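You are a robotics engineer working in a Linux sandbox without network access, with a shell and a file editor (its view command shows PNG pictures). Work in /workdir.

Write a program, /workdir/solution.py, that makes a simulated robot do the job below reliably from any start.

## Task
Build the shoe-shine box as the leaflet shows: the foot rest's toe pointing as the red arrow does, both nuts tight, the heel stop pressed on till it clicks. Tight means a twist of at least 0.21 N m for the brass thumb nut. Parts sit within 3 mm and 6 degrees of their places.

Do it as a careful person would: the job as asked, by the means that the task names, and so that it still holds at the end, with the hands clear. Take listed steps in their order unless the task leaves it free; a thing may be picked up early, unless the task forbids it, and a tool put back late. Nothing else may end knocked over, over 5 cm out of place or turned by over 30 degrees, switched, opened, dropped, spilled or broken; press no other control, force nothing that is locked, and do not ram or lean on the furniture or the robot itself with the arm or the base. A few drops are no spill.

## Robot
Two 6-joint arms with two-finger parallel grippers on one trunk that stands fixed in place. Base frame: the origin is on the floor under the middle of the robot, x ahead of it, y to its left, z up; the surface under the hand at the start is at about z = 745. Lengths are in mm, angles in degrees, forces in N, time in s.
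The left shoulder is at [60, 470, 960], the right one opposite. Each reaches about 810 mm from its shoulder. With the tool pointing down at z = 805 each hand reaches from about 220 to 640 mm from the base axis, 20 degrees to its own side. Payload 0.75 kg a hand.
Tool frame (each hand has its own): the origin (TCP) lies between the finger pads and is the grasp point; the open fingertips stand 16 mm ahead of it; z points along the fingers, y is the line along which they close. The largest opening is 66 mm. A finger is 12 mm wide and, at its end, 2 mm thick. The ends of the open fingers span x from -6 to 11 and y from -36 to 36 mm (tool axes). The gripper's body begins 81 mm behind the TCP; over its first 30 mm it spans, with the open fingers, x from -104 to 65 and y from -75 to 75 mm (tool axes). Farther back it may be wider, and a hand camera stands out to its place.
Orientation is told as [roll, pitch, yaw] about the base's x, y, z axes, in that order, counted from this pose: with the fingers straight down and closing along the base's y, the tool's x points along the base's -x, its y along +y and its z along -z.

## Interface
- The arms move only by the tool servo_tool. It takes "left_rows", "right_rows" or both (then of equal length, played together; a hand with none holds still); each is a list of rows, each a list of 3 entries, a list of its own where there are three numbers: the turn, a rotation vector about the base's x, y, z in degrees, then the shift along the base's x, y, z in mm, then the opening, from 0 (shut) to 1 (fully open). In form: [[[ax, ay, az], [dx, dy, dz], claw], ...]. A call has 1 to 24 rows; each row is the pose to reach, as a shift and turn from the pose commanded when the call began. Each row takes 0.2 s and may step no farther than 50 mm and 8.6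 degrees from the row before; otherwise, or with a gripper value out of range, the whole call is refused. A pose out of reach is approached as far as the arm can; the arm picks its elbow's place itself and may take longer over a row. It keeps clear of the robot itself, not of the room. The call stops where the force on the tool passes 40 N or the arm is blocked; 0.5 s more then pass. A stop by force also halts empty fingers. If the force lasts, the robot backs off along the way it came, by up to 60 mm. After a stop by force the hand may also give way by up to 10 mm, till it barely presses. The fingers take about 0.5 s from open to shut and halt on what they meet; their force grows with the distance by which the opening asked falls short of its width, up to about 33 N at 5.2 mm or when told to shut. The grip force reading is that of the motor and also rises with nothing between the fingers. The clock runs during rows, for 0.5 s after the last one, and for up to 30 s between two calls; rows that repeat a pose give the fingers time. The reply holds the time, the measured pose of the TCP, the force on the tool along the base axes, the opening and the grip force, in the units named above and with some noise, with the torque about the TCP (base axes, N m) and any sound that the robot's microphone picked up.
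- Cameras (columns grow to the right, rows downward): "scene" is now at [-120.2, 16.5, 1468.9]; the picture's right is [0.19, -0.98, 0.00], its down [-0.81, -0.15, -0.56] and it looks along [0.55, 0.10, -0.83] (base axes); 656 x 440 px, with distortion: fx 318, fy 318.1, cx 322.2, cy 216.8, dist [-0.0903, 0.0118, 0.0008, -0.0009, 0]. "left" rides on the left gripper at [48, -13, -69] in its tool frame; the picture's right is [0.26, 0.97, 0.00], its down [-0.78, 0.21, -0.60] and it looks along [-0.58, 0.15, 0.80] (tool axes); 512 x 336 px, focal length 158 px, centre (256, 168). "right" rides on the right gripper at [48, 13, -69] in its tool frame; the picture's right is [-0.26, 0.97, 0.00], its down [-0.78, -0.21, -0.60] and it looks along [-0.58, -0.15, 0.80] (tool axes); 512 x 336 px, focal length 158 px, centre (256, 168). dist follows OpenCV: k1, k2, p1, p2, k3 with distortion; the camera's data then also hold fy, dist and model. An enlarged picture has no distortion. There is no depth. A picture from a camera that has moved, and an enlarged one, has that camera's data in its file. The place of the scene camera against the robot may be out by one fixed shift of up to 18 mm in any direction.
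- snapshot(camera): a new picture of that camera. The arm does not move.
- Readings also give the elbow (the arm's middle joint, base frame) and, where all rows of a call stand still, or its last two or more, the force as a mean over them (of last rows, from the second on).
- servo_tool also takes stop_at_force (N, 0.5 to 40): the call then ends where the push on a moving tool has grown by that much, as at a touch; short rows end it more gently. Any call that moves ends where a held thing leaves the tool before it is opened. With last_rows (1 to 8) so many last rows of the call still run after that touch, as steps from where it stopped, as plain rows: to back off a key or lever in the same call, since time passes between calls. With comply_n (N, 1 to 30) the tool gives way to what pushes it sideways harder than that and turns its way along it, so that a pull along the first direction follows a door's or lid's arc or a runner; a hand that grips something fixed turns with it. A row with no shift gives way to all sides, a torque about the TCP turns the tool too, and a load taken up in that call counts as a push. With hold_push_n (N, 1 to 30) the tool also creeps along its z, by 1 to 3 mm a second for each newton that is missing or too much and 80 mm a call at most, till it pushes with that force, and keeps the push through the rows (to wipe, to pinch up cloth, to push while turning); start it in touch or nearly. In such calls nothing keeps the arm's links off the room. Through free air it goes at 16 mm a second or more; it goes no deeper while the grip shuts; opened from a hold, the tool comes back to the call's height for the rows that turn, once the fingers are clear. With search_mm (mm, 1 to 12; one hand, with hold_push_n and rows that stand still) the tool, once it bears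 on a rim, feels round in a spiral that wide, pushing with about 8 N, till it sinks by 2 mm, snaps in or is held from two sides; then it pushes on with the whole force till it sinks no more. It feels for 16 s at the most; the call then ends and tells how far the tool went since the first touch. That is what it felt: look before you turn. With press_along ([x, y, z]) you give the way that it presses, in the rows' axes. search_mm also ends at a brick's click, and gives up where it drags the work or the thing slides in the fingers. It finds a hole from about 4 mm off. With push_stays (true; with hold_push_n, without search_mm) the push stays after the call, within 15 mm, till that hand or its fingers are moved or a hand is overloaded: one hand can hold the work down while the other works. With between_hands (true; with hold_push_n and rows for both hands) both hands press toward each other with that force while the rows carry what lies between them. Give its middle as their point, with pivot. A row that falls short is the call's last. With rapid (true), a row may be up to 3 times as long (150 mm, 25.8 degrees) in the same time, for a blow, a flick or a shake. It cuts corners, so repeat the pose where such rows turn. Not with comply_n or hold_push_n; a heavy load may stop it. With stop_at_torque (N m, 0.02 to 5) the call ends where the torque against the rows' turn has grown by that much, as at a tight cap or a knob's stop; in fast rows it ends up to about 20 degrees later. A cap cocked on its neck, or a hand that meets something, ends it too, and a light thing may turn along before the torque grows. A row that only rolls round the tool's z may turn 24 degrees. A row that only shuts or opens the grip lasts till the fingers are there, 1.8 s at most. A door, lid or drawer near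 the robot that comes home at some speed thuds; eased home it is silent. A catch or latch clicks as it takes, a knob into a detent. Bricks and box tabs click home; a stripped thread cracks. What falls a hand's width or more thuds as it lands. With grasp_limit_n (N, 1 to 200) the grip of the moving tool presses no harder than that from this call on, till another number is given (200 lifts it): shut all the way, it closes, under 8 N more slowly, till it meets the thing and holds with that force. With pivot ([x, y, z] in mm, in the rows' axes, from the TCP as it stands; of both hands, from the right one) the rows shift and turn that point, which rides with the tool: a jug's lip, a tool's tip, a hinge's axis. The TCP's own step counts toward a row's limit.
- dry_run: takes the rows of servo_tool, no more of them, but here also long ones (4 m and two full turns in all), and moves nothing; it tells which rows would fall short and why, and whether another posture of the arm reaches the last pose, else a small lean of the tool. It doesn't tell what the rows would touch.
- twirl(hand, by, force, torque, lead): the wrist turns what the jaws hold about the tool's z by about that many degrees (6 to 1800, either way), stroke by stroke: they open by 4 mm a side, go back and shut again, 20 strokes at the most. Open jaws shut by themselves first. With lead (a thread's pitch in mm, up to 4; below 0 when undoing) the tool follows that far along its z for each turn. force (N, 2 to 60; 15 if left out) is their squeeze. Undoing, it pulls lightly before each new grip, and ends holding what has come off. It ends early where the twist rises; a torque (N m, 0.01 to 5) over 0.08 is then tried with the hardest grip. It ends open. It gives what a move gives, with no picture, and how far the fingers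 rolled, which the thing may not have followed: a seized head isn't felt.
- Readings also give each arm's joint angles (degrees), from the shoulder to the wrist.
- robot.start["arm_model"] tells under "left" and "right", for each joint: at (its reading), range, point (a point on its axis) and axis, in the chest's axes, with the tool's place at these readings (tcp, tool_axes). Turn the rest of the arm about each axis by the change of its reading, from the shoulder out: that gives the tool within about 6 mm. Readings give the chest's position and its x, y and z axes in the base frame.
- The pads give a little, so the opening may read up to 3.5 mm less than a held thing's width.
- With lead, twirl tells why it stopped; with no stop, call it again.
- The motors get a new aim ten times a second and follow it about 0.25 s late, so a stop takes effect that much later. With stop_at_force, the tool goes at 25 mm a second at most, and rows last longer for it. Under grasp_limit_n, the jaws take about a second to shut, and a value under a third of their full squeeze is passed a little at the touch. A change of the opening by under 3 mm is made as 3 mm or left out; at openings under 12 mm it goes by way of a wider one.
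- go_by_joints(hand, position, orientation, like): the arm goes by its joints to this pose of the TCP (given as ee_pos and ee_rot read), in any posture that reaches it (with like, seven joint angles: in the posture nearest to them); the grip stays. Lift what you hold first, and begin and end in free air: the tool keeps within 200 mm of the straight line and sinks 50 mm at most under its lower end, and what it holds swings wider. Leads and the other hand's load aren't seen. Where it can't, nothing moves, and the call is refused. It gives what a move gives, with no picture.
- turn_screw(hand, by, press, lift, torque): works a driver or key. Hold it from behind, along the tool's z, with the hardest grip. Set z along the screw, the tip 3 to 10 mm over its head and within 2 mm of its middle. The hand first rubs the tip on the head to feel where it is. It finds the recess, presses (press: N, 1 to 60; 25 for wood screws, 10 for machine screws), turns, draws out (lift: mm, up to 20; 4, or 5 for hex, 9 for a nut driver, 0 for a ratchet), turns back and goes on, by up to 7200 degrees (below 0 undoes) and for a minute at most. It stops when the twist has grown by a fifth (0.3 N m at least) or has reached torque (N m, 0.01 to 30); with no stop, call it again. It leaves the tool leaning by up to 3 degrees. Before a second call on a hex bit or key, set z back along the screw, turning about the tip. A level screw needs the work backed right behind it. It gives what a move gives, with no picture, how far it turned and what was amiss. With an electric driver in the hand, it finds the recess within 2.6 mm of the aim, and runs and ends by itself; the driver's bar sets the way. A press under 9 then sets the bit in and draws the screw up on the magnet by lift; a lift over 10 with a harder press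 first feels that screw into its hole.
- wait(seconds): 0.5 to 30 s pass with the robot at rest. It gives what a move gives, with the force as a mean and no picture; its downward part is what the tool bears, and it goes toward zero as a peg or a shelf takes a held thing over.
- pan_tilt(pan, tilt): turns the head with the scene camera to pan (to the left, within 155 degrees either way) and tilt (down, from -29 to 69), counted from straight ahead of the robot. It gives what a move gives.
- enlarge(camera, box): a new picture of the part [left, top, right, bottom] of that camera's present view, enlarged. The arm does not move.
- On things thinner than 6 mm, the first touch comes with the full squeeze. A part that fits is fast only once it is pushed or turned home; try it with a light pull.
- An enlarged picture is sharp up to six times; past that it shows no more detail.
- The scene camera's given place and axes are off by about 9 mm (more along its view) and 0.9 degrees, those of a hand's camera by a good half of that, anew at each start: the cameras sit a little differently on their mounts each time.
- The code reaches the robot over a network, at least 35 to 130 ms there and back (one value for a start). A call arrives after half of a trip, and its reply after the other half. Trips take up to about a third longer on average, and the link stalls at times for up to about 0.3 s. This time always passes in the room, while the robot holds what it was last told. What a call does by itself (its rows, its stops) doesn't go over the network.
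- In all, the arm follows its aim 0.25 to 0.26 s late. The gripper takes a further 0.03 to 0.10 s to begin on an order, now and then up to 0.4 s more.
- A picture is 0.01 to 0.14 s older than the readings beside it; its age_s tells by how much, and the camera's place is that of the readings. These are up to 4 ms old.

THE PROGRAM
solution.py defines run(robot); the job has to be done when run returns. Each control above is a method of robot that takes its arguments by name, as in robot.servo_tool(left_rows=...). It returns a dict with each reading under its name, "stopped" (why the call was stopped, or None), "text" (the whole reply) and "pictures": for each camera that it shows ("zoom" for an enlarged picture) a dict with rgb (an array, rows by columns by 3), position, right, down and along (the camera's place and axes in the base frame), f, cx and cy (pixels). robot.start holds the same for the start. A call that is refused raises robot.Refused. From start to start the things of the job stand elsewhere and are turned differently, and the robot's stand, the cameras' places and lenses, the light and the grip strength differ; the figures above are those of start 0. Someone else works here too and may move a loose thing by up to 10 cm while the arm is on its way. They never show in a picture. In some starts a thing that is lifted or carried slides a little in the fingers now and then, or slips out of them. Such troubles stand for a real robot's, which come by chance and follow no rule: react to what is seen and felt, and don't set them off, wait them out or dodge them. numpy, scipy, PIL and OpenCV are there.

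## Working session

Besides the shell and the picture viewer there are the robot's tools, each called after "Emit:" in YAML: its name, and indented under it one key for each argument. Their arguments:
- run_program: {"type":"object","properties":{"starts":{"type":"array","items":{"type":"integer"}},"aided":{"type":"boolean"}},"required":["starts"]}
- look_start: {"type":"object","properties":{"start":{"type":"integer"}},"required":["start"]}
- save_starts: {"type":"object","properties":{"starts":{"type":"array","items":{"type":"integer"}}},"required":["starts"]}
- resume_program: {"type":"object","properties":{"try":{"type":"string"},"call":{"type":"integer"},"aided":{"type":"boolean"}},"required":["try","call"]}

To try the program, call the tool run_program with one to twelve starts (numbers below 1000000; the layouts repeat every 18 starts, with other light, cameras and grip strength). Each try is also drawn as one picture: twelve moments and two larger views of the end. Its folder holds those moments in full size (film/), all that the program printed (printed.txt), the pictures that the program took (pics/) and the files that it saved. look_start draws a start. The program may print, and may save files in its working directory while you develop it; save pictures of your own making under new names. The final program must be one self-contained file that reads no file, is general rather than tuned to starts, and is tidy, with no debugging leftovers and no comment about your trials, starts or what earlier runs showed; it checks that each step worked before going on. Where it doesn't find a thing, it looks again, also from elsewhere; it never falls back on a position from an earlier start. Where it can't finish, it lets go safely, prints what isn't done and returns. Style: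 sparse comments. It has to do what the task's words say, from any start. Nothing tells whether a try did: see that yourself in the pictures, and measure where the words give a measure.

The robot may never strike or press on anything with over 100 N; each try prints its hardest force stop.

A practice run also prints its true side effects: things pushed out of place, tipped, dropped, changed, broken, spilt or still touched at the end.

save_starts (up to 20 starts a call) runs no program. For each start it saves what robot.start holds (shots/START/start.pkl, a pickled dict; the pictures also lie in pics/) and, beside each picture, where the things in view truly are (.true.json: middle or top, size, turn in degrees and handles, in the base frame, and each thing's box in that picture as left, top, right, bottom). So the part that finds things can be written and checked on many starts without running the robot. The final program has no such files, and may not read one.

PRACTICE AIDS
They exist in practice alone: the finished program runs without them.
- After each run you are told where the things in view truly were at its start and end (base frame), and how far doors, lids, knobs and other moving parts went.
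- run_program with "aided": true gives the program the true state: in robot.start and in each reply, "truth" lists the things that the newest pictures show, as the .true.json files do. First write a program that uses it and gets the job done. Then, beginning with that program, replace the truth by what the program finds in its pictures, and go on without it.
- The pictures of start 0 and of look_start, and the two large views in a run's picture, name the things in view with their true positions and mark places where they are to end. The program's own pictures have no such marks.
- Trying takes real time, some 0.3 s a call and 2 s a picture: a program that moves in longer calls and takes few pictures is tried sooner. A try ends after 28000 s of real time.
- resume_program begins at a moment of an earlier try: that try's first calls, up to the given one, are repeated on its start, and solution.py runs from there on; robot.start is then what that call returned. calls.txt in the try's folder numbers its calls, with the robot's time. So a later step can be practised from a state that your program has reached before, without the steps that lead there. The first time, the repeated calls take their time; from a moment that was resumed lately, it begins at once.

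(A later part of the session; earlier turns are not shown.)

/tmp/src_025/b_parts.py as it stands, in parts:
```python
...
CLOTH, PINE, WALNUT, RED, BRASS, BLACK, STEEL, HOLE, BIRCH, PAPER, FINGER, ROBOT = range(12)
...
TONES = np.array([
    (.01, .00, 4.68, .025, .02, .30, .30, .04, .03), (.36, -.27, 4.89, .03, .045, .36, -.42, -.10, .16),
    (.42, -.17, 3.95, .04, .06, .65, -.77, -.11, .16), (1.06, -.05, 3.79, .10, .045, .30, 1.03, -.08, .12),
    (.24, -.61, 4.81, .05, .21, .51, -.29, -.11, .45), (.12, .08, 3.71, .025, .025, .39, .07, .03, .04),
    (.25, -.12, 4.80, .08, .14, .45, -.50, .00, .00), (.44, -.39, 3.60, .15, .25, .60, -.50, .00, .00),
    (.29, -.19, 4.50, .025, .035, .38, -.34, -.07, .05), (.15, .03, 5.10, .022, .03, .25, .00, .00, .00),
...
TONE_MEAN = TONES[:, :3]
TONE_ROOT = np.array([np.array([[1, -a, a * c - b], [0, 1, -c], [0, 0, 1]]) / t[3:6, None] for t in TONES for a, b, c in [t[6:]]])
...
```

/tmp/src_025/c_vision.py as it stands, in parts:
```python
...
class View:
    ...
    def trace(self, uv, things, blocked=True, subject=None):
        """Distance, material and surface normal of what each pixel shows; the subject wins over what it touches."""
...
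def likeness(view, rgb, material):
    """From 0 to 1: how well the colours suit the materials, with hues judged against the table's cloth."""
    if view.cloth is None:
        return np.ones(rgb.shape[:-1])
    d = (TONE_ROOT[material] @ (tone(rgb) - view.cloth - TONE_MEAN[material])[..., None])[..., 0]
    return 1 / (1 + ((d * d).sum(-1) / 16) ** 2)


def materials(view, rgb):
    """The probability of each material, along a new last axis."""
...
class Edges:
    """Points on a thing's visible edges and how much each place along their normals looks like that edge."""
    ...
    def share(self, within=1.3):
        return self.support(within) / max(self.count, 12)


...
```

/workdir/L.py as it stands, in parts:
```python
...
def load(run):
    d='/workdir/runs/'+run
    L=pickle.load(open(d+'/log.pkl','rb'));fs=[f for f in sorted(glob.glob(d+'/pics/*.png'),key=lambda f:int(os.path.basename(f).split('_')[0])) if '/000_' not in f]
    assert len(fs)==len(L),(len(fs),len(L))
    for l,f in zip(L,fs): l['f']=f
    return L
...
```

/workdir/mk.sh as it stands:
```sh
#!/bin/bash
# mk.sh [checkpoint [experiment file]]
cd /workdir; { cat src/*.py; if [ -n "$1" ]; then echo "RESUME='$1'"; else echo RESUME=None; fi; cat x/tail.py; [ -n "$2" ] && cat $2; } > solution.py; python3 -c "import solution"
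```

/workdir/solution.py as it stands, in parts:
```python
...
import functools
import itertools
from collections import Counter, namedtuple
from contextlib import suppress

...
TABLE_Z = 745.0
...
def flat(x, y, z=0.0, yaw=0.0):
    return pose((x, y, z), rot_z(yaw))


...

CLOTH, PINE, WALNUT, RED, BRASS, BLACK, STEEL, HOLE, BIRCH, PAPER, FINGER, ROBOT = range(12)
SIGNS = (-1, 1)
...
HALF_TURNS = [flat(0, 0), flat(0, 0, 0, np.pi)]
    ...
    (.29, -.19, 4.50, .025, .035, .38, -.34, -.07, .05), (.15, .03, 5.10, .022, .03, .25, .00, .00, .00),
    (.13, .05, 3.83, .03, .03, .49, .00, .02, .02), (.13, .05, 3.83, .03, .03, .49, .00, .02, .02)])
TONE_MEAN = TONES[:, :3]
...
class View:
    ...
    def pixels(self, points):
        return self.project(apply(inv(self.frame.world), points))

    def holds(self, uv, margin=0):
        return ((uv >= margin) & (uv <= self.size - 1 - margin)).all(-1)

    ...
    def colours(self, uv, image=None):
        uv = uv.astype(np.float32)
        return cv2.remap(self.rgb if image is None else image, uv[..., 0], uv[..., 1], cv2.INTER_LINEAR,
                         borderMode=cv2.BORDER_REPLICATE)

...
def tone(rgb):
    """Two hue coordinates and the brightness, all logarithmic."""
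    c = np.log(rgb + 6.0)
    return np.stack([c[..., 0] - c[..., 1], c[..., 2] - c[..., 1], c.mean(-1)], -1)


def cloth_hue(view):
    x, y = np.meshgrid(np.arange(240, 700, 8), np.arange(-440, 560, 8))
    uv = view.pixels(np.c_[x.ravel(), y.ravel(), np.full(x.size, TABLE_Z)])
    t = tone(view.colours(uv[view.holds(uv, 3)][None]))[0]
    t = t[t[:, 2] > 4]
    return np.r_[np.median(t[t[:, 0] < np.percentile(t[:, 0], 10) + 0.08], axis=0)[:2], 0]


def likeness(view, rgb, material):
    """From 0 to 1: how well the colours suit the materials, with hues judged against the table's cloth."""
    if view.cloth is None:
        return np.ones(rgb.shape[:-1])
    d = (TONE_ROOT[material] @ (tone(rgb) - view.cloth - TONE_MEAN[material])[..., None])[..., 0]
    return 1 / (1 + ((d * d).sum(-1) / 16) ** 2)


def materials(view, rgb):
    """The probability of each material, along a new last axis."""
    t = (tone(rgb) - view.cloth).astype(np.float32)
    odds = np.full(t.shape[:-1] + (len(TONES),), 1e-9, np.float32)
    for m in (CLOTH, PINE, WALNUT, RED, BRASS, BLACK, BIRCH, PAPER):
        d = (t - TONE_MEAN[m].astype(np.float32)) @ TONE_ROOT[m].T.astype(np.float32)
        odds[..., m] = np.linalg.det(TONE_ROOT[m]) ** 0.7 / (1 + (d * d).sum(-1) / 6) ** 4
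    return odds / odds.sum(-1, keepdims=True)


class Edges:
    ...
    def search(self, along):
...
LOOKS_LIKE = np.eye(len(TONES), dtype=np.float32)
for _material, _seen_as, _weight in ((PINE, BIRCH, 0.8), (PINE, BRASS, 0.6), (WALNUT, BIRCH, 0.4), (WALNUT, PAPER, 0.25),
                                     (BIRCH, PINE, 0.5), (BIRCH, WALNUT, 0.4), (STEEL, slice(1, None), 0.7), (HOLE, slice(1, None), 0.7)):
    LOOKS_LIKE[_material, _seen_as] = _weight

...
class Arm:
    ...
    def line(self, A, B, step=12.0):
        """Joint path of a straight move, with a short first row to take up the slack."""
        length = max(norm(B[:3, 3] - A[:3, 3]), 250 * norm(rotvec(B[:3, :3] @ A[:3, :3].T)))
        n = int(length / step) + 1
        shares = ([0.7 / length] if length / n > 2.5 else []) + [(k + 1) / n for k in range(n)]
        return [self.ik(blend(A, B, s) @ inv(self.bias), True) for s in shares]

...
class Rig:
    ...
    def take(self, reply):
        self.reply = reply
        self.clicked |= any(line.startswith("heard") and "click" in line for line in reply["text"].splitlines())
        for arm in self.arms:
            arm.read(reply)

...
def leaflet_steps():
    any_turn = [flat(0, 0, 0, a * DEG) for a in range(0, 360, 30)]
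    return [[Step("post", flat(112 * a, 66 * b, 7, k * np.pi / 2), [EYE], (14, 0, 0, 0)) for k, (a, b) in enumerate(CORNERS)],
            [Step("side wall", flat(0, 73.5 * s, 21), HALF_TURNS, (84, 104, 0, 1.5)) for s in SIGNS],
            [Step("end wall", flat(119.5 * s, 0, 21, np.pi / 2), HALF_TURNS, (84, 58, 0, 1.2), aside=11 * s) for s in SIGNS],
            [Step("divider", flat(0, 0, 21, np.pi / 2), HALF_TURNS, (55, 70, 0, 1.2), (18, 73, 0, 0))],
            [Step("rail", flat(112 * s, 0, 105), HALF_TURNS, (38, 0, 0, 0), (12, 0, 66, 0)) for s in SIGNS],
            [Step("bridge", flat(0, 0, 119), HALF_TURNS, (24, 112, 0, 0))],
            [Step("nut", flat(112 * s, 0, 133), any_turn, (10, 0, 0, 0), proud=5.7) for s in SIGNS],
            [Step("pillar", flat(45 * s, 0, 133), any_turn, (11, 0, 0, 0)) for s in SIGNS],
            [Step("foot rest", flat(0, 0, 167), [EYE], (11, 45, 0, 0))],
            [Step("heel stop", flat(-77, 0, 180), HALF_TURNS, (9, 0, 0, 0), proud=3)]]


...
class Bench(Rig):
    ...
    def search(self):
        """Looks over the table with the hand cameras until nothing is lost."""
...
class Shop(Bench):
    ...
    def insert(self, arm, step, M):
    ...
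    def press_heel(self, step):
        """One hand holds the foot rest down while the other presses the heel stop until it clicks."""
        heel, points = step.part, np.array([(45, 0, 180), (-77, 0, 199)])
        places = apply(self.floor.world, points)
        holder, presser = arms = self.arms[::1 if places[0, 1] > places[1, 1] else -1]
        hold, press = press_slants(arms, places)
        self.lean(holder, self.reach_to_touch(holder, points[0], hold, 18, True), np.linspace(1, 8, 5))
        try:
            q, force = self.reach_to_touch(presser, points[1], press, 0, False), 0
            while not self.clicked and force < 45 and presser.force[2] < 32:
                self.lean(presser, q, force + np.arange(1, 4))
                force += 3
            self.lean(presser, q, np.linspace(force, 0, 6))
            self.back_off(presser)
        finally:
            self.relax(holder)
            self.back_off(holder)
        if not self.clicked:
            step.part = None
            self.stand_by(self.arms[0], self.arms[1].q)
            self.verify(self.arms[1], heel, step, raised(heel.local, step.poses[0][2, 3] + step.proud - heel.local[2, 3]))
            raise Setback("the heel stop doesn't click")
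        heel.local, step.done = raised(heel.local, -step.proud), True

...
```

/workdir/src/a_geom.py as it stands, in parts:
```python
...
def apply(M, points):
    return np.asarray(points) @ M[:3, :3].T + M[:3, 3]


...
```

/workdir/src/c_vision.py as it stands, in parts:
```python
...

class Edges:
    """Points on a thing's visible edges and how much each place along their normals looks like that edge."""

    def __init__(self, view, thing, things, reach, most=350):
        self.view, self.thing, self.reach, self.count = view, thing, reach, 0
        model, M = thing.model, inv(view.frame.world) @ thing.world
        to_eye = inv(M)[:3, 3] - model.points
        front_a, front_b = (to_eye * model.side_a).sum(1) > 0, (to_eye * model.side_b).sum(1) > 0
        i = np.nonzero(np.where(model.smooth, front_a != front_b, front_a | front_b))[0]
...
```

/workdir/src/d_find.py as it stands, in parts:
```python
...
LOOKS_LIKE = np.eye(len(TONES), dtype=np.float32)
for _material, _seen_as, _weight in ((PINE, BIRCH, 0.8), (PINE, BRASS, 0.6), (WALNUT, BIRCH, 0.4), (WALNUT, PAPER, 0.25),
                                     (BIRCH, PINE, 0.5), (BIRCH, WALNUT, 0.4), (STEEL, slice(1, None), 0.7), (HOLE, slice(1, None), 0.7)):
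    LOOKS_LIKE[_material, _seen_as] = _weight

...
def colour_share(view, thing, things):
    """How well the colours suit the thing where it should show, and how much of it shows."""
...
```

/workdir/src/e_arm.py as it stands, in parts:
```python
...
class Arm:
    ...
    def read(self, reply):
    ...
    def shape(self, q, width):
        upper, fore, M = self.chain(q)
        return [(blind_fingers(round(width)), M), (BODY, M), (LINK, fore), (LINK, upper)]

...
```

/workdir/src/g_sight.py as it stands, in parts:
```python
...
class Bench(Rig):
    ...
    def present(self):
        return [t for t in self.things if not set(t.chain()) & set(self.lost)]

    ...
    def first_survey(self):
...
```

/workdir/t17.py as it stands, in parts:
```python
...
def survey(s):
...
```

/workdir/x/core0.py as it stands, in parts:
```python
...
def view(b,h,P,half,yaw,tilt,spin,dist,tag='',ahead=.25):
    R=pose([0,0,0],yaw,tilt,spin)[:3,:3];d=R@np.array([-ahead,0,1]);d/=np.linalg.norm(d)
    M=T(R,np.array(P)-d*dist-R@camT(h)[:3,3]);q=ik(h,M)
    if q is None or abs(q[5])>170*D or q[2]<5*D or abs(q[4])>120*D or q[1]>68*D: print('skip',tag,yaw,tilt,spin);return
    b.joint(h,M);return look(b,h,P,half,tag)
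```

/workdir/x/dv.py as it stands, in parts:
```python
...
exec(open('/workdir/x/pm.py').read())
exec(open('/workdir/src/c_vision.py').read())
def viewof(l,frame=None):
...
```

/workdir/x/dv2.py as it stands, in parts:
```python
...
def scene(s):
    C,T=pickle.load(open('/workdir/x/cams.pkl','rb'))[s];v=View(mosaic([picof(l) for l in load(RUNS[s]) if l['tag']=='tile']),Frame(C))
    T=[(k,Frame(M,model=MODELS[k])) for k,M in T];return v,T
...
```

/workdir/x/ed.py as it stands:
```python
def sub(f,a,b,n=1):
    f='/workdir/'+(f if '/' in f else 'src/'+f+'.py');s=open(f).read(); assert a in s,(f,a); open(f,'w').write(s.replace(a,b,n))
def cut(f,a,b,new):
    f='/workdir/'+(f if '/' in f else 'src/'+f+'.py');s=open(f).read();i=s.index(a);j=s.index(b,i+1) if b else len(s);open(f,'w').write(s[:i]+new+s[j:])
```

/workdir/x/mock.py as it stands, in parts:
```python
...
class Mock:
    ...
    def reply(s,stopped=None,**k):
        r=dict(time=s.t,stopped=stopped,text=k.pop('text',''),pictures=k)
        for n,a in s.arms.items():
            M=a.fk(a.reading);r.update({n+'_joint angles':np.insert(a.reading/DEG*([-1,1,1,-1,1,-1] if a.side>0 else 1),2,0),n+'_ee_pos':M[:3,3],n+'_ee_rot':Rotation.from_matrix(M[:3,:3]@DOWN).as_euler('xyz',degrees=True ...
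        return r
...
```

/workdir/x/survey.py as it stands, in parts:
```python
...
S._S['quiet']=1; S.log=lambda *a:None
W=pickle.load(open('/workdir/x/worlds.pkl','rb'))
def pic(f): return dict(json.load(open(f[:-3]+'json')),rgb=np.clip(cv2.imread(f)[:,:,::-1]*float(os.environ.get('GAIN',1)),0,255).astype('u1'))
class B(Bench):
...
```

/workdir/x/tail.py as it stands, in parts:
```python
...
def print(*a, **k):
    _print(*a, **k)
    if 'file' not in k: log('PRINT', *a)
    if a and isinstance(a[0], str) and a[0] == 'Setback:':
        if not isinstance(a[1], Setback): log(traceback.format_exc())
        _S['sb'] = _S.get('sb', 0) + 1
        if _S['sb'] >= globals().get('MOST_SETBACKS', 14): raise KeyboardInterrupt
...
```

```bash
cd /workdir; cat > /tmp/e1.py <<'EOF'
import sys; sys.path.insert(0,'/workdir/x')
from ed import *
# sound, heights, gates
sub('e_arm','''self.clicked |= any(line.startswith("heard") and "click" in line for line in reply["text"].splitlines())''',
 '''self.clicked |= bool(re.search("heard.*(click|snap)", reply["text"]))''')
sub('a_geom','import itertools\n','import itertools\nimport re\n')
sub('f_plan','(38, 0, 0, 0), (12, 0, 66, 0))','(38, 0, 0, 0), (23, 0, 0, 0), (12, 0, 66, 0))')
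sub('f_plan','HALF_TURNS, (24, 112, 0, 0))]','HALF_TURNS, (24, 112, 0, 0), (9, 112, 0, 0))]')
sub('f_plan','flat(0, 0, 167)','flat(0, 0, 168)')
sub('f_plan','flat(-77, 0, 180), HALF_TURNS, (9, 0, 0, 0), proud=3)','flat(-77, 0, 181), HALF_TURNS, (9, 0, 0, 0), proud=1.4)')
sub('h_work','[(45, 0, 180), (-77, 0, 199)]','[(45, 0, 181), (-77, 0, 199)]')
# colours
sub('b_parts','FINGER, ROBOT = range(12)','FINGER, ROBOT, GLARE = range(13)')
sub('b_parts','''(.13, .05, 3.83, .03, .03, .49, .00, .02, .02), (.13, .05, 3.83, .03, .03, .49, .00, .02, .02)])''',
 '''(.13, .05, 3.83, .03, .03, .49, .00, .02, .02), (.13, .05, 3.83, .03, .03, .49, .00, .02, .02),
    (.18, -.07, 5.10, .035, .10, .40, -.50, .00, .00)])''')
cut('c_vision','def cloth_hue','def likeness','''def cloth_tone(view):
    """The camera's colour cast and exposure, as the table's cloth shows them."""
    x, y = np.meshgrid(np.arange(240, 700, 8), np.arange(-440, 560, 8))
    uv = view.pixels(np.c_[x.ravel(), y.ravel(), np.full(x.size, TABLE_Z)])
    t = tone(view.colours(uv[view.holds(uv, 3)][None]))[0]
    t = t[t[:, 2] > np.median(t[:, 2]) - 0.6]
    return np.median(t[t[:, 0] < np.percentile(t[:, 0], 10) + 0.08], axis=0) - [0, 0, 4.78]


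''')
sub('c_vision','''with hues judged against''','''with tones judged against''')
sub('c_vision','''    """The probability of each material, along a new last axis."""''','''    """The probability of each material, along a new last axis; what is bright and white may also be light wood in GLARE."""''')
sub('c_vision','''    return odds / odds.sum(-1, keepdims=True)''','''    odds /= odds.sum(-1, keepdims=True)
    odds[..., GLARE] = odds[..., PAPER] * np.clip((t[..., 2] + view.cloth[2] - 5.15) / 0.1, 0, 1)
    return odds''')
cut('d_find','for _material, _seen_as','    LOOKS_LIKE[_m','''for _material, _seen_as, _weight in ((PINE, BIRCH, 0.8), (PINE, BRASS, 0.6), (PINE, GLARE, 0.9), (WALNUT, BIRCH, 0.4), (WALNUT, PAPER, 0.25),
                                     (BIRCH, PINE, 0.5), (BIRCH, WALNUT, 0.4), (BIRCH, GLARE, 0.7),
                                     (STEEL, slice(PINE, GLARE), 0.7), (HOLE, slice(PINE, GLARE), 0.7)):
''')
sub('g_sight','cloth_hue','cloth_tone',9)
EOF
python3 /tmp/e1.py; ./mk.sh; grep -n cloth_hue x/*.py | head; mkdir -p /tmp/new1; cp solution.py /tmp/new1/; cd /tmp; export OMP_NUM_THREADS=1 OPENBLAS_NUM_THREADS=1; (SOL=/tmp/new1 python3 /workdir/x/survey.py /workdir/runs/027_* /workdir/runs/007_* > /tmp/s_new2 2>&1 &) ; (SOL=/tmp/new1 python3 /workdir/x/survey.py /workdir/runs/006_start* > /tmp/s_new1 2>&1 &); sleep 150; cat /tmp/s_old1 /tmp/s_old2; echo; cat /tmp/s_new1 /tmp/s_new2
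```

```text
x/world.py:2:    v,T=scene(s);v.cloth=cloth_hue(v);S=Survey(v);out=[]
006_start0 18s flo 0.92 lea  rac 0.78 bri 0.76 foo 0.87 rai 0.93 rai 0.91 pos 0.82 pos 0.72 pos 0.73 pos 0.54 pil 0.85 pil 0.85 nut 0.90 nut 0.89 hee 0.93
006_start1 21s flo 0.89 lea  rac 0.75 bri 0.76 foo 0.84 rai 0.88 rai 0.87 pos 0.81 pos 0.67 pos 0.66 !64 pos LOST pil 0.83 pil 0.78 nut 0.78 nut 0.74 !11 hee 0.79
006_start2 20s flo 0.92 lea  rac 0.78 bri 0.83 foo 0.89 rai 0.90 rai 0.83 pos 0.80 pos 0.74 pos 0.58 !64 pos 0.58 pil 0.81 pil 0.82 nut 0.85 nut 0.85 hee 0.87
006_start3 17s flo 0.85 lea  rac 0.74 bri 0.73 foo 0.67 rai 0.80 rai 0.79 pos 0.67 pos 0.63 pos 0.63 pos 0.51 !22 pil 0.71 pil 0.72 nut 0.77 nut 0.76 hee 0.69
006_start4 19s flo 0.90 lea  rac 0.75 bri 0.81 foo 0.87 rai 0.89 rai 0.84 pos 0.73 !10 pos 0.74 pos 0.68 pos 0.65 pil 0.81 pil 0.77 nut 0.87 nut 0.80 hee 0.86
006_start5 17s flo 0.87 lea  rac 0.75 bri 0.88 foo 0.90 rai 0.95 rai 0.94 pos 0.85 pos 0.74 pos 0.73 !9 pos 0.71 pil 0.82 pil 0.80 nut 0.85 nut 0.84 hee 0.88
006_start6 17s flo 0.93 lea  rac 0.77 bri 0.85 foo 0.92 rai 0.94 rai 0.94 pos 0.78 pos 0.75 pos 0.71 pos 0.70 pil 0.86 pil 0.85 nut 0.87 nut 0.85 hee 0.90
006_start7 18s flo 0.90 lea  rac 0.77 bri 0.82 foo 0.88 rai 0.87 rai 0.87 pos 0.78 pos 0.73 pos 0.57 pos 0.55 !12 pil 0.80 pil 0.73 nut 0.86 nut 0.76 hee 0.84
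006_start8 21s flo 0.87 lea  rac 0.77 bri 0.82 foo 0.86 rai 0.89 rai 0.86 pos 0.82 pos 0.82 pos 0.67 pos 0.53 pil 0.74 pil 0.77 nut 0.84 nut 0.83 hee 0.83
006_start9 19s flo 0.90 lea  rac 0.79 bri 0.85 foo 0.87 rai 0.91 rai 0.90 pos 0.85 pos 0.77 pos 0.74 pos 0.60 pil 0.79 pil 0.79 nut 0.88 nut 0.86 hee 0.88
006_start10 15s flo 0.92 lea  rac 0.80 bri 0.74 foo 0.92 rai 0.95 rai 0.94 pos 0.86 pos 0.80 pos 0.75 pos 0.72 pil 0.84 pil 0.85 nut 0.86 nut 0.80 hee 0.93
006_start11 16s flo 0.86 lea  rac 0.75 bri 0.73 foo 0.87 rai 0.92 rai 0.92 pos 0.78 pos 0.77 pos 0.71 pos 0.69 pil 0.81 pil 0.81 nut 0.86 nut 0.81 hee 0.90
007_start12 19s flo 0.81 lea  rac 0.73 bri 0.69 foo 0.75 rai 0.93 rai 0.90 pos 0.68 pos 0.67 pos 0.62 pos LOST pil 0.82 pil 0.81 nut 0.82 nut 0.77 hee 0.91
007_start13 19s flo 0.88 lea  rac 0.77 bri 0.81 foo 0.68 rai 0.81 rai 0.81 pos 0.72 pos 0.69 pos 0.70 pos 0.70 pil 0.74 pil 0.71 nut 0.85 nut 0.79 hee 0.75
007_start14 17s flo 0.92 lea  rac 0.80 bri 0.84 foo 0.88 rai 0.91 rai 0.90 pos 0.78 pos 0.70 pos 0.69 pos 0.56 pil 0.83 pil 0.82 nut 0.89 nut 0.80 hee 0.92
007_start15 18s flo 0.89 lea  rac 0.77 bri 0.75 foo 0.87 rai 0.93 rai 0.91 pos 0.79 pos 0.73 pos 0.71 pos 0.73 pil 0.82 pil 0.84 nut 0.87 nut 0.85 hee 0.91
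007_start16 19s flo 0.89 lea  rac 0.80 bri 0.91 foo 0.88 rai 0.94 rai 0.92 pos 0.73 pos 0.72 pos 0.67 pos 0.59 pil 0.84 pil 0.82 nut 0.90 nut 0.88 hee 0.95
007_start17 19s flo 0.90 lea  rac 0.79 bri 0.80 foo 0.89 rai 0.91 rai 0.90 pos 0.86 pos 0.76 pos 0.67 pos 0.63 pil 0.81 pil 0.79 nut 0.80 nut 0.79 hee 0.83
027_start109 19s flo 0.90 lea  rac 0.74 bri 0.83 foo 0.90 rai 0.95 rai 0.94 pos 0.85 pos 0.74 pos 0.67 pos LOST pil 0.88 pil 0.83 nut 0.87 !11 nut 0.88 hee 0.91
027_start119 16s flo 0.91 lea  rac 0.78 bri 0.73 foo 0.91 rai 0.93 rai 0.92 pos 0.81 pos 0.75 pos 0.73 pos 0.73 pil 0.86 pil 0.85 nut 0.90 nut 0.87 hee 0.89
027_start121 20s flo 0.94 lea  rac 0.77 bri 0.90 foo 0.87 rai 0.93 rai 0.89 pos 0.73 pos 0.74 pos 0.71 pos 0.64 pil 0.82 pil 0.82 nut 0.89 nut 0.88 hee 0.91
027_start134 18s flo 0.68 lea  rac 0.74 bri LOST foo LOST rai 0.83 rai 0.75 pos 0.83 pos 0.80 pos 0.70 pos 0.68 pil 0.67 pil 0.64 nut 0.83 nut 0.75 hee 0.53

006_start0 19s flo 0.93 lea  rac 0.78 bri 0.76 foo 0.89 rai 0.93 rai 0.91 pos 0.82 pos 0.73 pos 0.74 pos 0.68 pil 0.86 pil 0.85 nut 0.91 nut 0.90 hee 0.92
006_start1 18s flo 0.90 lea  rac 0.75 bri 0.76 foo 0.85 rai 0.88 rai 0.87 pos 0.80 pos 0.68 pos 0.65 !64 pos 0.55 !11 pil 0.82 pil 0.78 nut 0.78 nut 0.74 !11 hee 0.78
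006_start10 17s flo 0.92 lea  rac 0.79 bri 0.74 foo 0.93 rai 0.95 rai 0.94 pos 0.87 pos 0.75 pos 0.80 pos 0.73 pil 0.84 pil 0.84 nut 0.87 nut 0.80 hee 0.92
006_start11 14s flo 0.91 lea  rac 0.72 bri 0.78 foo 0.91 rai 0.93 rai 0.91 pos 0.78 pos 0.77 pos 0.72 pos 0.65 pil 0.82 pil 0.83 nut 0.88 nut 0.84 hee 0.86
006_start2 16s flo 0.92 lea  rac 0.78 bri 0.83 foo 0.89 rai 0.90 rai 0.83 pos 0.80 pos 0.74 pos 0.58 !64 pos 0.56 pil 0.81 pil 0.82 nut 0.86 nut 0.84 hee 0.87
006_start3 21s flo 0.79 lea  rac 0.70 bri 0.67 foo 0.61 rai 0.84 rai 0.82 pos 0.60 pos 0.63 pos 0.59 pos 0.47 !12 pil 0.74 pil 0.71 nut 0.73 nut 0.72 hee 0.81
006_start4 16s flo 0.90 lea  rac 0.74 bri 0.82 foo 0.90 rai 0.89 rai 0.85 pos 0.71 !10 pos 0.71 pos 0.67 pos 0.65 pil 0.82 pil 0.78 nut 0.88 nut 0.80 hee 0.85
006_start5 16s flo 0.87 lea  rac 0.75 bri 0.89 foo 0.90 rai 0.95 rai 0.94 pos 0.85 pos 0.73 pos 0.73 !9 pos 0.72 pil 0.82 pil 0.81 nut 0.85 nut 0.84 hee 0.86
027_start109 20s flo 0.90 lea  rac 0.75 bri 0.82 foo 0.88 rai 0.95 rai 0.94 pos 0.85 pos 0.73 pos 0.67 pos LOST pil 0.88 pil 0.83 nut 0.88 !11 nut 0.87 hee 0.92
027_start119 17s flo 0.92 lea  rac 0.76 bri 0.74 foo 0.92 rai 0.93 rai 0.92 pos 0.82 pos 0.76 pos 0.73 pos 0.72 pil 0.86 pil 0.85 nut 0.90 nut 0.87 hee 0.89
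027_start121 22s flo 0.93 lea  rac 0.79 bri 0.89 foo 0.85 rai 0.93 rai 0.89 pos 0.73 pos 0.74 pos 0.71 pos 0.64 pil 0.83 pil 0.83 nut 0.88 nut 0.87 hee 0.92
027_start134 21s flo 0.59 lea  rac 0.74 bri LOST foo 0.43 rai 0.94 rai 0.86 pos 0.82 pos 0.82 pos 0.71 pos 0.70 pil 0.75 pil 0.71 nut 0.82 nut 0.72 hee 0.87
007_start12 21s flo 0.88 lea  rac 0.76 bri 0.76 foo 0.85 rai 0.93 rai 0.92 pos 0.71 pos 0.70 pos 0.65 pos LOST pil 0.83 pil 0.82 nut 0.85 nut 0.81 hee 0.85
007_start13 20s flo 0.81 lea  rac 0.75 bri 0.71 foo 0.59 rai 0.85 rai 0.84 pos 0.70 pos 0.70 pos 0.69 pos 0.68 pil 0.75 pil 0.76 nut 0.81 nut 0.75 hee 0.83
007_start14 19s flo 0.92 lea  rac 0.79 bri 0.85 foo 0.90 rai 0.92 rai 0.91 pos 0.78 pos 0.71 pos 0.69 pos 0.55 pil 0.85 pil 0.83 nut 0.90 nut 0.81 hee 0.91
```

```bash
cd /tmp; export OMP_NUM_THREADS=1 OPENBLAS_NUM_THREADS=1; cat > /tmp/g1.py <<'EOF'
import sys; sys.argv=sys.argv[:1]+[]; 
exec(open('/workdir/x/survey.py').read())
import pickle
out=[]
for run in ('027_start134','007_start13','006_start3','006_start7','007_start12'):
    b=B(run); b.first_survey(); v=b.v
    print(run,v.cloth)
    for t in b.present():
        if t.kind in('floor','foot rest','bridge','rack','rail'):
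            corners = v.pixels(apply(t.world, t.model.corners))
            uv = np.random.default_rng(0).uniform(corners.min(0), corners.max(0), (600, 2))
            d,m,n=v.trace(uv,b.present()); d1,m1,n1=v.trace(uv,[t],False)
            k=(m1==t.model.material[0])&(abs(d-d1)<.1)&(n1[:,2]>.9)
            rgb=v.colours(uv[k][None])[0]; e=Edges(v,t,b.present(),4)
            print('  ',t.kind,np.median(rgb,0),np.median(tone(rgb)-v.cloth,0),'odds',materials(v,rgb).mean(0),'like %.2f'%likeness(v,rgb,np.full(len(rgb),t.model.material[0])).mean(),'edge %.2f'%e.share(),'col %.2f'%colour_share(v,t,b.present())[0])
    out.append(cv2.resize(v.rgb[:,:,::-1].astype('u1'),None,fx=.55,fy=.55))
cv2.imwrite('/workdir/v/a.png',np.vstack([o[:min(x.shape[0] for x in out),:min(x.shape[1] for x in out)] for o in out[:3]]))
EOF
python3 /tmp/g1.py
```

```text
027_start134 [-0.11 -0.08  0.5 ]
   floor [254.48 239.98 191.92] [ 0.16 -0.14  4.95] odds [0.01 0.08 0.   0.   0.36 0.   0.   0.   0.41 0.14 0.   0.   0.14] like 0.38 edge 0.47 col 0.75
   rack [168.79 144.4  106.38] [ 0.26 -0.18  4.47] odds [0.   0.01 0.02 0.   0.   0.   0.   0.   0.95 0.01 0.   0.   0.  ] like 0.93 edge 0.34 col 0.93
   foot rest [254.19 254.03 238.81] [0.11 0.04 5.04] odds [0.05 0.   0.01 0.   0.05 0.01 0.   0.   0.03 0.85 0.   0.   0.85] like 0.09 edge 0.22 col 0.81
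   rail [220.5  171.86 146.94] [ 0.35 -0.07  4.71] odds [0.   0.   0.95 0.   0.   0.   0.   0.   0.01 0.03 0.   0.   0.01] like 0.98 edge 0.96 col 0.93
   rail [229.28 193.74 174.4 ] [ 0.28 -0.01  4.83] odds [0.   0.   0.93 0.   0.   0.   0.   0.   0.01 0.05 0.   0.   0.05] like 0.96 edge 0.83 col 0.90
007_start13 [-0.09 -0.13  0.34]
   floor [230.08 181.18 123.06] [ 0.32 -0.24  4.85] odds [0.   0.69 0.   0.   0.   0.   0.   0.   0.3  0.   0.   0.   0.  ] like 0.96 edge 0.72 col 0.92
   rack [141.85 118.37  83.78] [ 0.26 -0.19  4.43] odds [0.   0.01 0.06 0.01 0.   0.   0.   0.   0.91 0.   0.   0.   0.  ] like 0.91 edge 0.38 col 0.90
   bridge [252.47 212.41 157.69] [ 0.25 -0.15  5.  ] odds [0.   0.12 0.   0.   0.05 0.   0.   0.   0.82 0.01 0.   0.   0.  ] like 0.71 edge 0.62 col 0.82
   foot rest [252.17 219.15 168.04] [ 0.21 -0.12  5.03] odds [0.   0.06 0.01 0.   0.15 0.   0.   0.   0.69 0.09 0.   0.   0.07] like 0.48 edge 0.45 col 0.76
   rail [203.58 174.67 156.22] [0.26 0.02 4.87] odds [0.   0.   0.78 0.   0.   0.01 0.   0.   0.01 0.2  0.   0.   0.08] like 0.93 edge 0.88 col 0.83
   rail [187.26 155.69 134.72] [0.27 0.   4.76] odds [0.   0.   0.86 0.   0.   0.01 0.   0.   0.01 0.12 0.   0.   0.02] like 0.95 edge 0.82 col 0.86
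006_start3 [-0.05 -0.15  0.23]
   floor [231.17 176.24 121.13] [ 0.31 -0.21  4.94] odds [0.   0.65 0.   0.   0.01 0.   0.   0.   0.34 0.   0.   0.   0.  ] like 0.95 edge 0.67 col 0.91
   rack [143.86 114.55  79.95] [ 0.25 -0.18  4.52] odds [0.   0.02 0.05 0.01 0.02 0.   0.   0.   0.91 0.   0.   0.   0.  ] like 0.87 edge 0.27 col 0.93
   bridge [253.74 209.41 153.25] [ 0.23 -0.15  5.1 ] odds [0.   0.13 0.   0.   0.12 0.   0.   0.   0.73 0.02 0.   0.   0.01] like 0.65 edge 0.57 col 0.80
   foot rest [252.86 211.72 154.64] [ 0.2  -0.15  5.11] odds [0.   0.09 0.   0.   0.24 0.   0.   0.   0.64 0.03 0.   0.   0.02] like 0.52 edge 0.50 col 0.75
   rail [197.5  156.03 132.72] [ 0.27 -0.01  4.88] odds [0.   0.01 0.84 0.   0.   0.   0.   0.   0.01 0.13 0.   0.   0.  ] like 0.94 edge 0.86 col 0.81
   rail [191.57 156.29 132.16] [ 0.26 -0.    4.88] odds [0.   0.01 0.84 0.   0.01 0.   0.   0.   0.02 0.13 0.   0.   0.  ] like 0.94 edge 0.82 col 0.83
006_start7 [-0.09 -0.12  0.2 ]
   floor [223.92 173.32 119.45] [ 0.33 -0.24  4.96] odds [0.   0.94 0.   0.   0.   0.   0.   0.   0.05 0.   0.   0.   0.  ] like 0.99 edge 0.80 col 0.97
   rack [154.32 127.58  93.58] [ 0.28 -0.19  4.67] odds [0.   0.06 0.04 0.01 0.01 0.   0.   0.   0.88 0.   0.   0.   0.  ] like 0.94 edge 0.36 col 0.89
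   bridge [245.8  193.85 141.41] [ 0.32 -0.19  5.08] odds [0.   0.76 0.   0.   0.   0.   0.   0.   0.22 0.01 0.   0.   0.  ] like 0.95 edge 0.67 col 0.94
   foot rest [250.4  199.94 148.06] [ 0.28 -0.18  5.11] odds [0.   0.49 0.   0.   0.01 0.   0.   0.   0.49 0.   0.   0.   0.  ] like 0.88 edge 0.80 col 0.86
   rail [168.86 140.58 124.08] [0.28 0.   4.81] odds [0.   0.   0.92 0.   0.   0.   0.   0.   0.01 0.07 0.   0.   0.  ] like 0.96 edge 0.89 col 0.89
   rail [186.42 154.06 134.93] [ 0.28 -0.01  4.9 ] odds [0.   0.   0.89 0.   0.   0.   0.   0.   0.01 0.09 0.   0.   0.  ] like 0.95 edge 0.88 col 0.89
007_start12 [-0.08 -0.13 -0.27]
   floor [154.93 117.44  81.19] [ 0.34 -0.22  5.05] odds [0.   0.96 0.01 0.   0.   0.   0.   0.   0.03 0.   0.   0.   0.  ] like 0.98 edge 0.80 col 0.97
   rack [98.86 79.73 56.56] [ 0.28 -0.17  4.68] odds [0.   0.03 0.06 0.03 0.01 0.   0.   0.   0.87 0.01 0.   0.   0.  ] like 0.91 edge 0.38 col 0.87
   bridge [173.18 131.37  92.21] [ 0.34 -0.2   5.17] odds [0.   0.92 0.01 0.   0.   0.   0.   0.   0.07 0.   0.   0.   0.  ] like 0.97 edge 0.60 col 0.97
   foot rest [178.65 139.34 104.06] [ 0.31 -0.15  5.23] odds [0.   0.84 0.03 0.   0.01 0.   0.   0.   0.12 0.   0.   0.   0.  ] like 0.92 edge 0.81 col 0.90
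   rail [107.67  81.59  66.  ] [ 0.36 -0.03  4.78] odds [0.   0.   0.98 0.   0.   0.   0.   0.   0.   0.02 0.   0.   0.  ] like 0.97 edge 0.92 col 0.94
   rail [110.86  80.01  64.43] [ 0.38 -0.05  4.76] odds [0.   0.   0.98 0.   0.   0.   0.   0.   0.01 0.01 0.   0.   0.  ] like 0.96 edge 0.90 col 0.94
```

View /workdir/v/a.png

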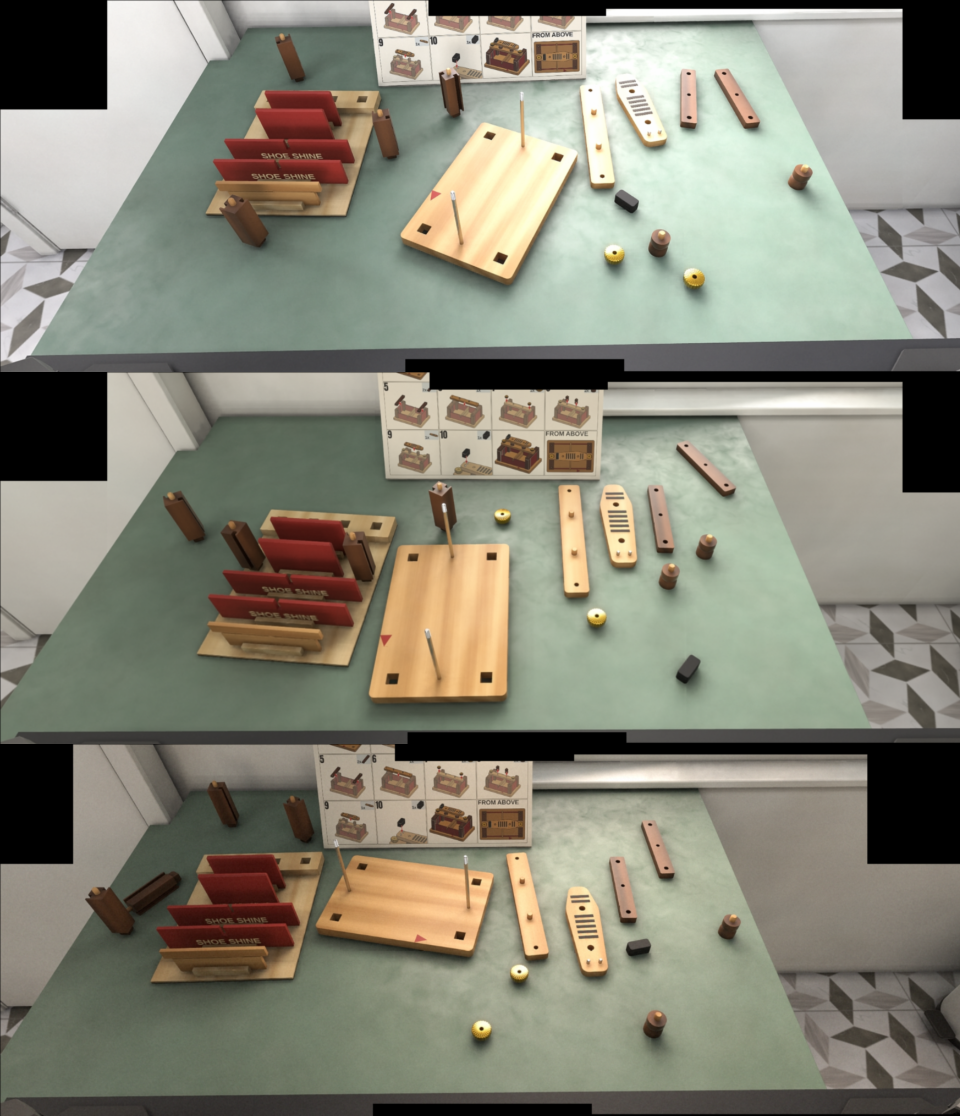

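```bash
cd /workdir; cat > /tmp/e2.py <<'EOF'
import sys; sys.path.insert(0,'/workdir/x')
from ed import *
sub('b_parts','FINGER, ROBOT, GLARE = range(13)','FINGER, ROBOT = range(12)')
sub('b_parts',''',
    (.18, -.07, 5.10, .035, .10, .40, -.50, .00, .00)])''','])')
cut('d_find','for _material, _seen_as','    LOOKS_LIKE[_m','''for _material, _seen_as, _weight in ((PINE, BIRCH, 0.8), (PINE, BRASS, 0.6), (WALNUT, BIRCH, 0.4), (WALNUT, PAPER, 0.25),
                                     (BIRCH, PINE, 0.5), (BIRCH, WALNUT, 0.4), (STEEL, slice(1, None), 0.7), (HOLE, slice(1, None), 0.7)):
''')
cut('c_vision','def likeness','class Edges','''def mismatch(view, rgb, material):
    """Squared distance of colours from the materials' tones; red or green at full scale may be brighter than it shows."""
    d = tone(rgb) - view.cloth - TONE_MEAN[material]
    d = np.einsum("...ij,...j->...i", TONE_ROOT[material], d)
    d[..., :2] *= 1 - np.clip((rgb[..., :2] - 238) / 14, 0, 0.9) * (d[..., :2] * [-1, 1] > 0)
    return (d * d).sum(-1)


def likeness(view, rgb, material):
    """From 0 to 1: how well the colours suit the materials."""
    return np.ones(rgb.shape[:-1]) if view.cloth is None else 1 / (1 + (mismatch(view, rgb, material) / 16) ** 2)


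def materials(view, rgb):
    """The probability of each material, along a new last axis."""
    odds = np.full(rgb.shape[:-1] + (len(TONES),), 1e-9, np.float32)
    for m in (CLOTH, PINE, WALNUT, RED, BRASS, BLACK, BIRCH, PAPER):
        odds[..., m] = np.linalg.det(TONE_ROOT[m]) ** 0.7 / (1 + mismatch(view, rgb, m) / 6) ** 4
    return odds / odds.sum(-1, keepdims=True)


''')
EOF
python3 /tmp/e2.py; ./mk.sh; cd /tmp;  export OMP_NUM_THREADS=1 OPENBLAS_NUM_THREADS=1; python3 /tmp/g1.py; cat /tmp/s_new1 /tmp/s_new2 | tail -n +9
```

```text
027_start134 [-0.11 -0.08  0.5 ]
   floor [254.49 239.97 191.89] [ 0.16 -0.14  4.95] odds [0.   0.33 0.03 0.   0.05 0.   0.   0.   0.54 0.04 0.   0.  ] like 0.94 edge 0.68 col 0.79
   rack [168.79 144.4  106.39] [ 0.26 -0.18  4.47] odds [0.   0.01 0.02 0.   0.   0.   0.   0.   0.95 0.01 0.   0.  ] like 0.93 edge 0.34 col 0.93
   bridge [254.58 254.5  236.73] [0.11 0.01 5.04] odds [0.01 0.26 0.03 0.   0.06 0.   0.   0.   0.18 0.46 0.   0.  ] like 0.92 edge 0.56 col 0.48
   rail [220.41 172.03 146.91] [ 0.35 -0.07  4.71] odds [0.   0.   0.95 0.   0.   0.   0.   0.   0.01 0.04 0.   0.  ] like 0.97 edge 0.96 col 0.93
   rail [229.32 193.82 174.42] [ 0.28 -0.01  4.83] odds [0.   0.   0.93 0.   0.   0.   0.   0.   0.01 0.05 0.   0.  ] like 0.97 edge 0.83 col 0.90
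007_start13 [-0.09 -0.13  0.34]
   floor [230.08 181.18 123.06] [ 0.32 -0.24  4.85] odds [0.   0.73 0.01 0.   0.   0.   0.   0.   0.26 0.   0.   0.  ] like 0.98 edge 0.73 col 0.92
   rack [141.87 118.47  83.79] [ 0.26 -0.19  4.43] odds [0.   0.01 0.06 0.01 0.   0.   0.   0.   0.91 0.   0.   0.  ] like 0.91 edge 0.38 col 0.90
   bridge [252.47 212.41 157.68] [ 0.25 -0.15  5.  ] odds [0.   0.22 0.02 0.   0.01 0.   0.   0.   0.74 0.   0.   0.  ] like 0.88 edge 0.68 col 0.83
   foot rest [252.22 219.14 168.05] [ 0.21 -0.12  5.03] odds [0.   0.14 0.05 0.   0.05 0.   0.   0.   0.68 0.07 0.   0.  ] like 0.71 edge 0.58 col 0.73
   rail [203.58 174.67 156.22] [0.26 0.02 4.87] odds [0.   0.   0.78 0.   0.   0.01 0.   0.   0.01 0.2  0.   0.  ] like 0.93 edge 0.88 col 0.83
   rail [187.27 155.72 134.71] [0.27 0.   4.76] odds [0.   0.   0.86 0.   0.   0.01 0.   0.   0.01 0.12 0.   0.  ] like 0.95 edge 0.82 col 0.86
006_start3 [-0.05 -0.15  0.23]
   floor [230.8  176.11 120.98] [ 0.31 -0.21  4.94] odds [0.   0.69 0.   0.   0.01 0.   0.   0.   0.3  0.   0.   0.  ] like 0.97 edge 0.70 col 0.91
   rack [143.89 114.56  80.06] [ 0.25 -0.18  4.52] odds [0.   0.02 0.05 0.01 0.02 0.   0.   0.   0.91 0.   0.   0.  ] like 0.87 edge 0.26 col 0.93
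   bridge [253.74 209.74 153.43] [ 0.23 -0.15  5.1 ] odds [0.   0.29 0.02 0.   0.03 0.   0.   0.   0.66 0.01 0.   0.  ] like 0.90 edge 0.62 col 0.83
   foot rest [252.84 211.74 154.75] [ 0.2  -0.15  5.11] odds [0.   0.26 0.01 0.   0.09 0.   0.   0.   0.62 0.02 0.   0.  ] like 0.80 edge 0.73 col 0.79
   rail [197.51 156.03 132.71] [ 0.27 -0.01  4.88] odds [0.   0.01 0.84 0.   0.   0.   0.   0.   0.01 0.14 0.   0.  ] like 0.94 edge 0.86 col 0.81
   rail [191.5  156.5  132.17] [ 0.26 -0.    4.88] odds [0.   0.01 0.84 0.   0.01 0.   0.   0.   0.02 0.13 0.   0.  ] like 0.94 edge 0.82 col 0.83
006_start7 [-0.09 -0.12  0.2 ]
   floor [223.91 173.31 119.46] [ 0.33 -0.24  4.96] odds [0.   0.94 0.   0.   0.   0.   0.   0.   0.05 0.   0.   0.  ] like 0.99 edge 0.80 col 0.97
   rack [153.58 127.44  93.6 ] [ 0.28 -0.19  4.67] odds [0.   0.06 0.04 0.01 0.01 0.   0.   0.   0.88 0.   0.   0.  ] like 0.94 edge 0.35 col 0.90
   bridge [245.87 193.88 141.42] [ 0.32 -0.19  5.08] odds [0.   0.8  0.01 0.   0.   0.   0.   0.   0.19 0.01 0.   0.  ] like 0.96 edge 0.68 col 0.94
   foot rest [250.42 200.01 148.2 ] [ 0.28 -0.18  5.11] odds [0.   0.6  0.01 0.   0.01 0.   0.   0.   0.38 0.   0.   0.  ] like 0.92 edge 0.83 col 0.87
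   rail [186.32 154.06 134.93] [ 0.28 -0.01  4.9 ] odds [0.   0.   0.89 0.   0.   0.   0.   0.   0.01 0.09 0.   0.  ] like 0.95 edge 0.89 col 0.89
   rail [168.9  140.58 124.08] [0.28 0.   4.81] odds [0.   0.   0.92 0.   0.   0.   0.   0.   0.01 0.07 0.   0.  ] like 0.96 edge 0.89 col 0.89
007_start12 [-0.08 -0.13 -0.27]
   floor [154.93 117.44  81.19] [ 0.34 -0.22  5.05] odds [0.   0.96 0.01 0.   0.   0.   0.   0.   0.03 0.   0.   0.  ] like 0.98 edge 0.80 col 0.97
   rack [98.86 79.73 56.56] [ 0.28 -0.17  4.68] odds [0.   0.03 0.06 0.03 0.01 0.   0.   0.   0.87 0.01 0.   0.  ] like 0.91 edge 0.38 col 0.87
   bridge [173.18 131.37  92.21] [ 0.34 -0.2   5.17] odds [0.   0.92 0.01 0.   0.   0.   0.   0.   0.07 0.   0.   0.  ] like 0.97 edge 0.60 col 0.97
   foot rest [178.65 139.34 104.06] [ 0.31 -0.15  5.23] odds [0.   0.84 0.03 0.   0.01 0.   0.   0.   0.12 0.   0.   0.  ] like 0.92 edge 0.81 col 0.90
   rail [107.67  81.59  66.  ] [ 0.36 -0.03  4.78] odds [0.   0.   0.98 0.   0.   0.   0.   0.   0.   0.02 0.   0.  ] like 0.97 edge 0.92 col 0.94
   rail [110.86  80.01  64.43] [ 0.38 -0.05  4.76] odds [0.   0.   0.98 0.   0.   0.   0.   0.   0.01 0.01 0.   0.  ] like 0.96 edge 0.90 col 0.94
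006_start6 25s flo 0.92 lea  rac 0.77 bri 0.85 foo 0.92 rai 0.94 rai 0.94 pos 0.78 pos 0.75 pos 0.70 pos 0.70 pil 0.86 pil 0.85 nut 0.86 nut 0.85 hee 0.90
006_start7 19s flo 0.88 lea  rac 0.77 bri 0.80 foo 0.84 rai 0.89 rai 0.89 pos 0.76 pos 0.74 pos 0.55 !13 pos 0.52 pil 0.81 pil 0.74 nut 0.85 nut 0.77 hee 0.87
006_start8 30s flo 0.86 lea  rac 0.77 bri 0.83 foo 0.85 rai 0.89 rai 0.86 pos 0.82 pos 0.82 pos 0.67 pos 0.53 pil 0.74 pil 0.76 nut 0.84 nut 0.83 hee 0.84
006_start9 18s flo 0.91 lea  rac 0.79 bri 0.86 foo 0.88 rai 0.91 rai 0.89 pos 0.85 pos 0.78 pos 0.74 pos 0.60 pil 0.79 pil 0.79 nut 0.88 nut 0.87 hee 0.86
027_start109 20s flo 0.90 lea  rac 0.75 bri 0.82 foo 0.88 rai 0.95 rai 0.94 pos 0.85 pos 0.73 pos 0.67 pos LOST pil 0.88 pil 0.83 nut 0.88 !11 nut 0.87 hee 0.92
027_start119 17s flo 0.92 lea  rac 0.76 bri 0.74 foo 0.92 rai 0.93 rai 0.92 pos 0.82 pos 0.76 pos 0.73 pos 0.72 pil 0.86 pil 0.85 nut 0.90 nut 0.87 hee 0.89
027_start121 22s flo 0.93 lea  rac 0.79 bri 0.89 foo 0.85 rai 0.93 rai 0.89 pos 0.73 pos 0.74 pos 0.71 pos 0.64 pil 0.83 pil 0.83 nut 0.88 nut 0.87 hee 0.92
027_start134 21s flo 0.59 lea  rac 0.74 bri LOST foo 0.43 rai 0.94 rai 0.86 pos 0.82 pos 0.82 pos 0.71 pos 0.70 pil 0.75 pil 0.71 nut 0.82 nut 0.72 hee 0.87
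007_start12 21s flo 0.88 lea  rac 0.76 bri 0.76 foo 0.85 rai 0.93 rai 0.92 pos 0.71 pos 0.70 pos 0.65 pos LOST pil 0.83 pil 0.82 nut 0.85 nut 0.81 hee 0.85
007_start13 20s flo 0.81 lea  rac 0.75 bri 0.71 foo 0.59 rai 0.85 rai 0.84 pos 0.70 pos 0.70 pos 0.69 pos 0.68 pil 0.75 pil 0.76 nut 0.81 nut 0.75 hee 0.83
007_start14 19s flo 0.92 lea  rac 0.79 bri 0.85 foo 0.90 rai 0.92 rai 0.91 pos 0.78 pos 0.71 pos 0.69 pos 0.55 pil 0.85 pil 0.83 nut 0.90 nut 0.81 hee 0.91
007_start15 24s flo 0.89 lea  rac 0.77 bri 0.75 foo 0.88 rai 0.92 rai 0.91 pos 0.79 pos 0.74 pos 0.70 pos 0.74 pil 0.81 pil 0.84 nut 0.87 nut 0.87 hee 0.91
007_start16 18s flo 0.93 lea  rac 0.80 bri 0.93 foo 0.90 rai 0.95 rai 0.92 pos 0.73 pos 0.74 pos 0.68 pos 0.68 !9 pil 0.84 pil 0.83 nut 0.91 nut 0.90 hee 0.94
007_start17 29s flo 0.91 lea  rac 0.79 bri 0.81 foo 0.89 rai 0.91 rai 0.90 pos 0.86 pos 0.76 pos 0.67 pos 0.63 pil 0.80 pil 0.79 nut 0.80 nut 0.78 hee 0.81
```

```bash
cd /workdir; cat > /tmp/g2.py <<'EOF'
import glob,json,cv2,numpy as np
out=[]
for f in glob.glob('/workdir/shots/*/pics/*scene.true.json'):
    T=json.load(open(f)); T=T if isinstance(T,list) else T.get('things',T)
    im=cv2.imread(f.replace('.true.json','.png'))[:,:,::-1]
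    r={}
    for t in T:
        for n in ('leaflet','bridge','foot','floor'):
            if n in t['name'] and t.get('box'):
                l,tp,rr,b=[int(v) for v in t['box']]; c=im[max(tp,0):b,max(l,0):rr].reshape(-1,3)
                if len(c): r[n]=np.percentile(c,85,axis=0).round()
    out.append((r.get('foot',np.zeros(3))[1],f.split('/')[3],r))
for o in sorted(out,key=lambda o:-o[0])[:10]: print(o[1],o[2])
print(sorted([o[2]['leaflet'][0] for o in out if 'leaflet' in o[2]])[-10:])
EOF
python3 /tmp/g2.py; python3 -c "
import cv2,glob,numpy as np
f=sorted(glob.glob('/workdir/runs/027_start134/pics/*_scene.png'))[1]
im=cv2.imread(f)[:,:,::-1]; print(np.percentile(im[40:110,290:350].reshape(-1,3),85,axis=0))"
```

```text
13 {'floor': array([255., 232., 179.]), 'bridge': array([255., 249., 203.]), 'foot': array([255., 254., 221.])}
1030 {'floor': array([241., 210., 174.]), 'bridge': array([254., 231., 188.]), 'foot': array([255., 243., 203.])}
7 {'floor': array([255., 211., 156.]), 'bridge': array([255., 233., 176.]), 'foot': array([255., 241., 188.])}
3 {'floor': array([252., 200., 147.]), 'bridge': array([255., 231., 178.]), 'foot': array([255., 232., 178.])}
1012 {'floor': array([236., 202., 164.]), 'bridge': array([239., 223., 188.]), 'foot': array([237., 226., 201.])}
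2 {'floor': array([236., 194., 148.]), 'bridge': array([249., 211., 162.]), 'foot': array([252., 222., 177.])}
1004 {'floor': array([214., 169., 124.]), 'bridge': array([243., 201., 154.]), 'foot': array([253., 222., 182.])}
1017 {'floor': array([238., 200., 152.]), 'bridge': array([246., 212., 165.]), 'foot': array([239., 212., 176.])}
1021 {'floor': array([234., 189., 132.]), 'bridge': array([238., 195., 141.]), 'foot': array([246., 210., 161.])}
78 {'floor': array([227., 179., 135.]), 'bridge': array([248., 200., 156.]), 'foot': array([251., 206., 161.])}
[]
[218. 226. 207.]
```

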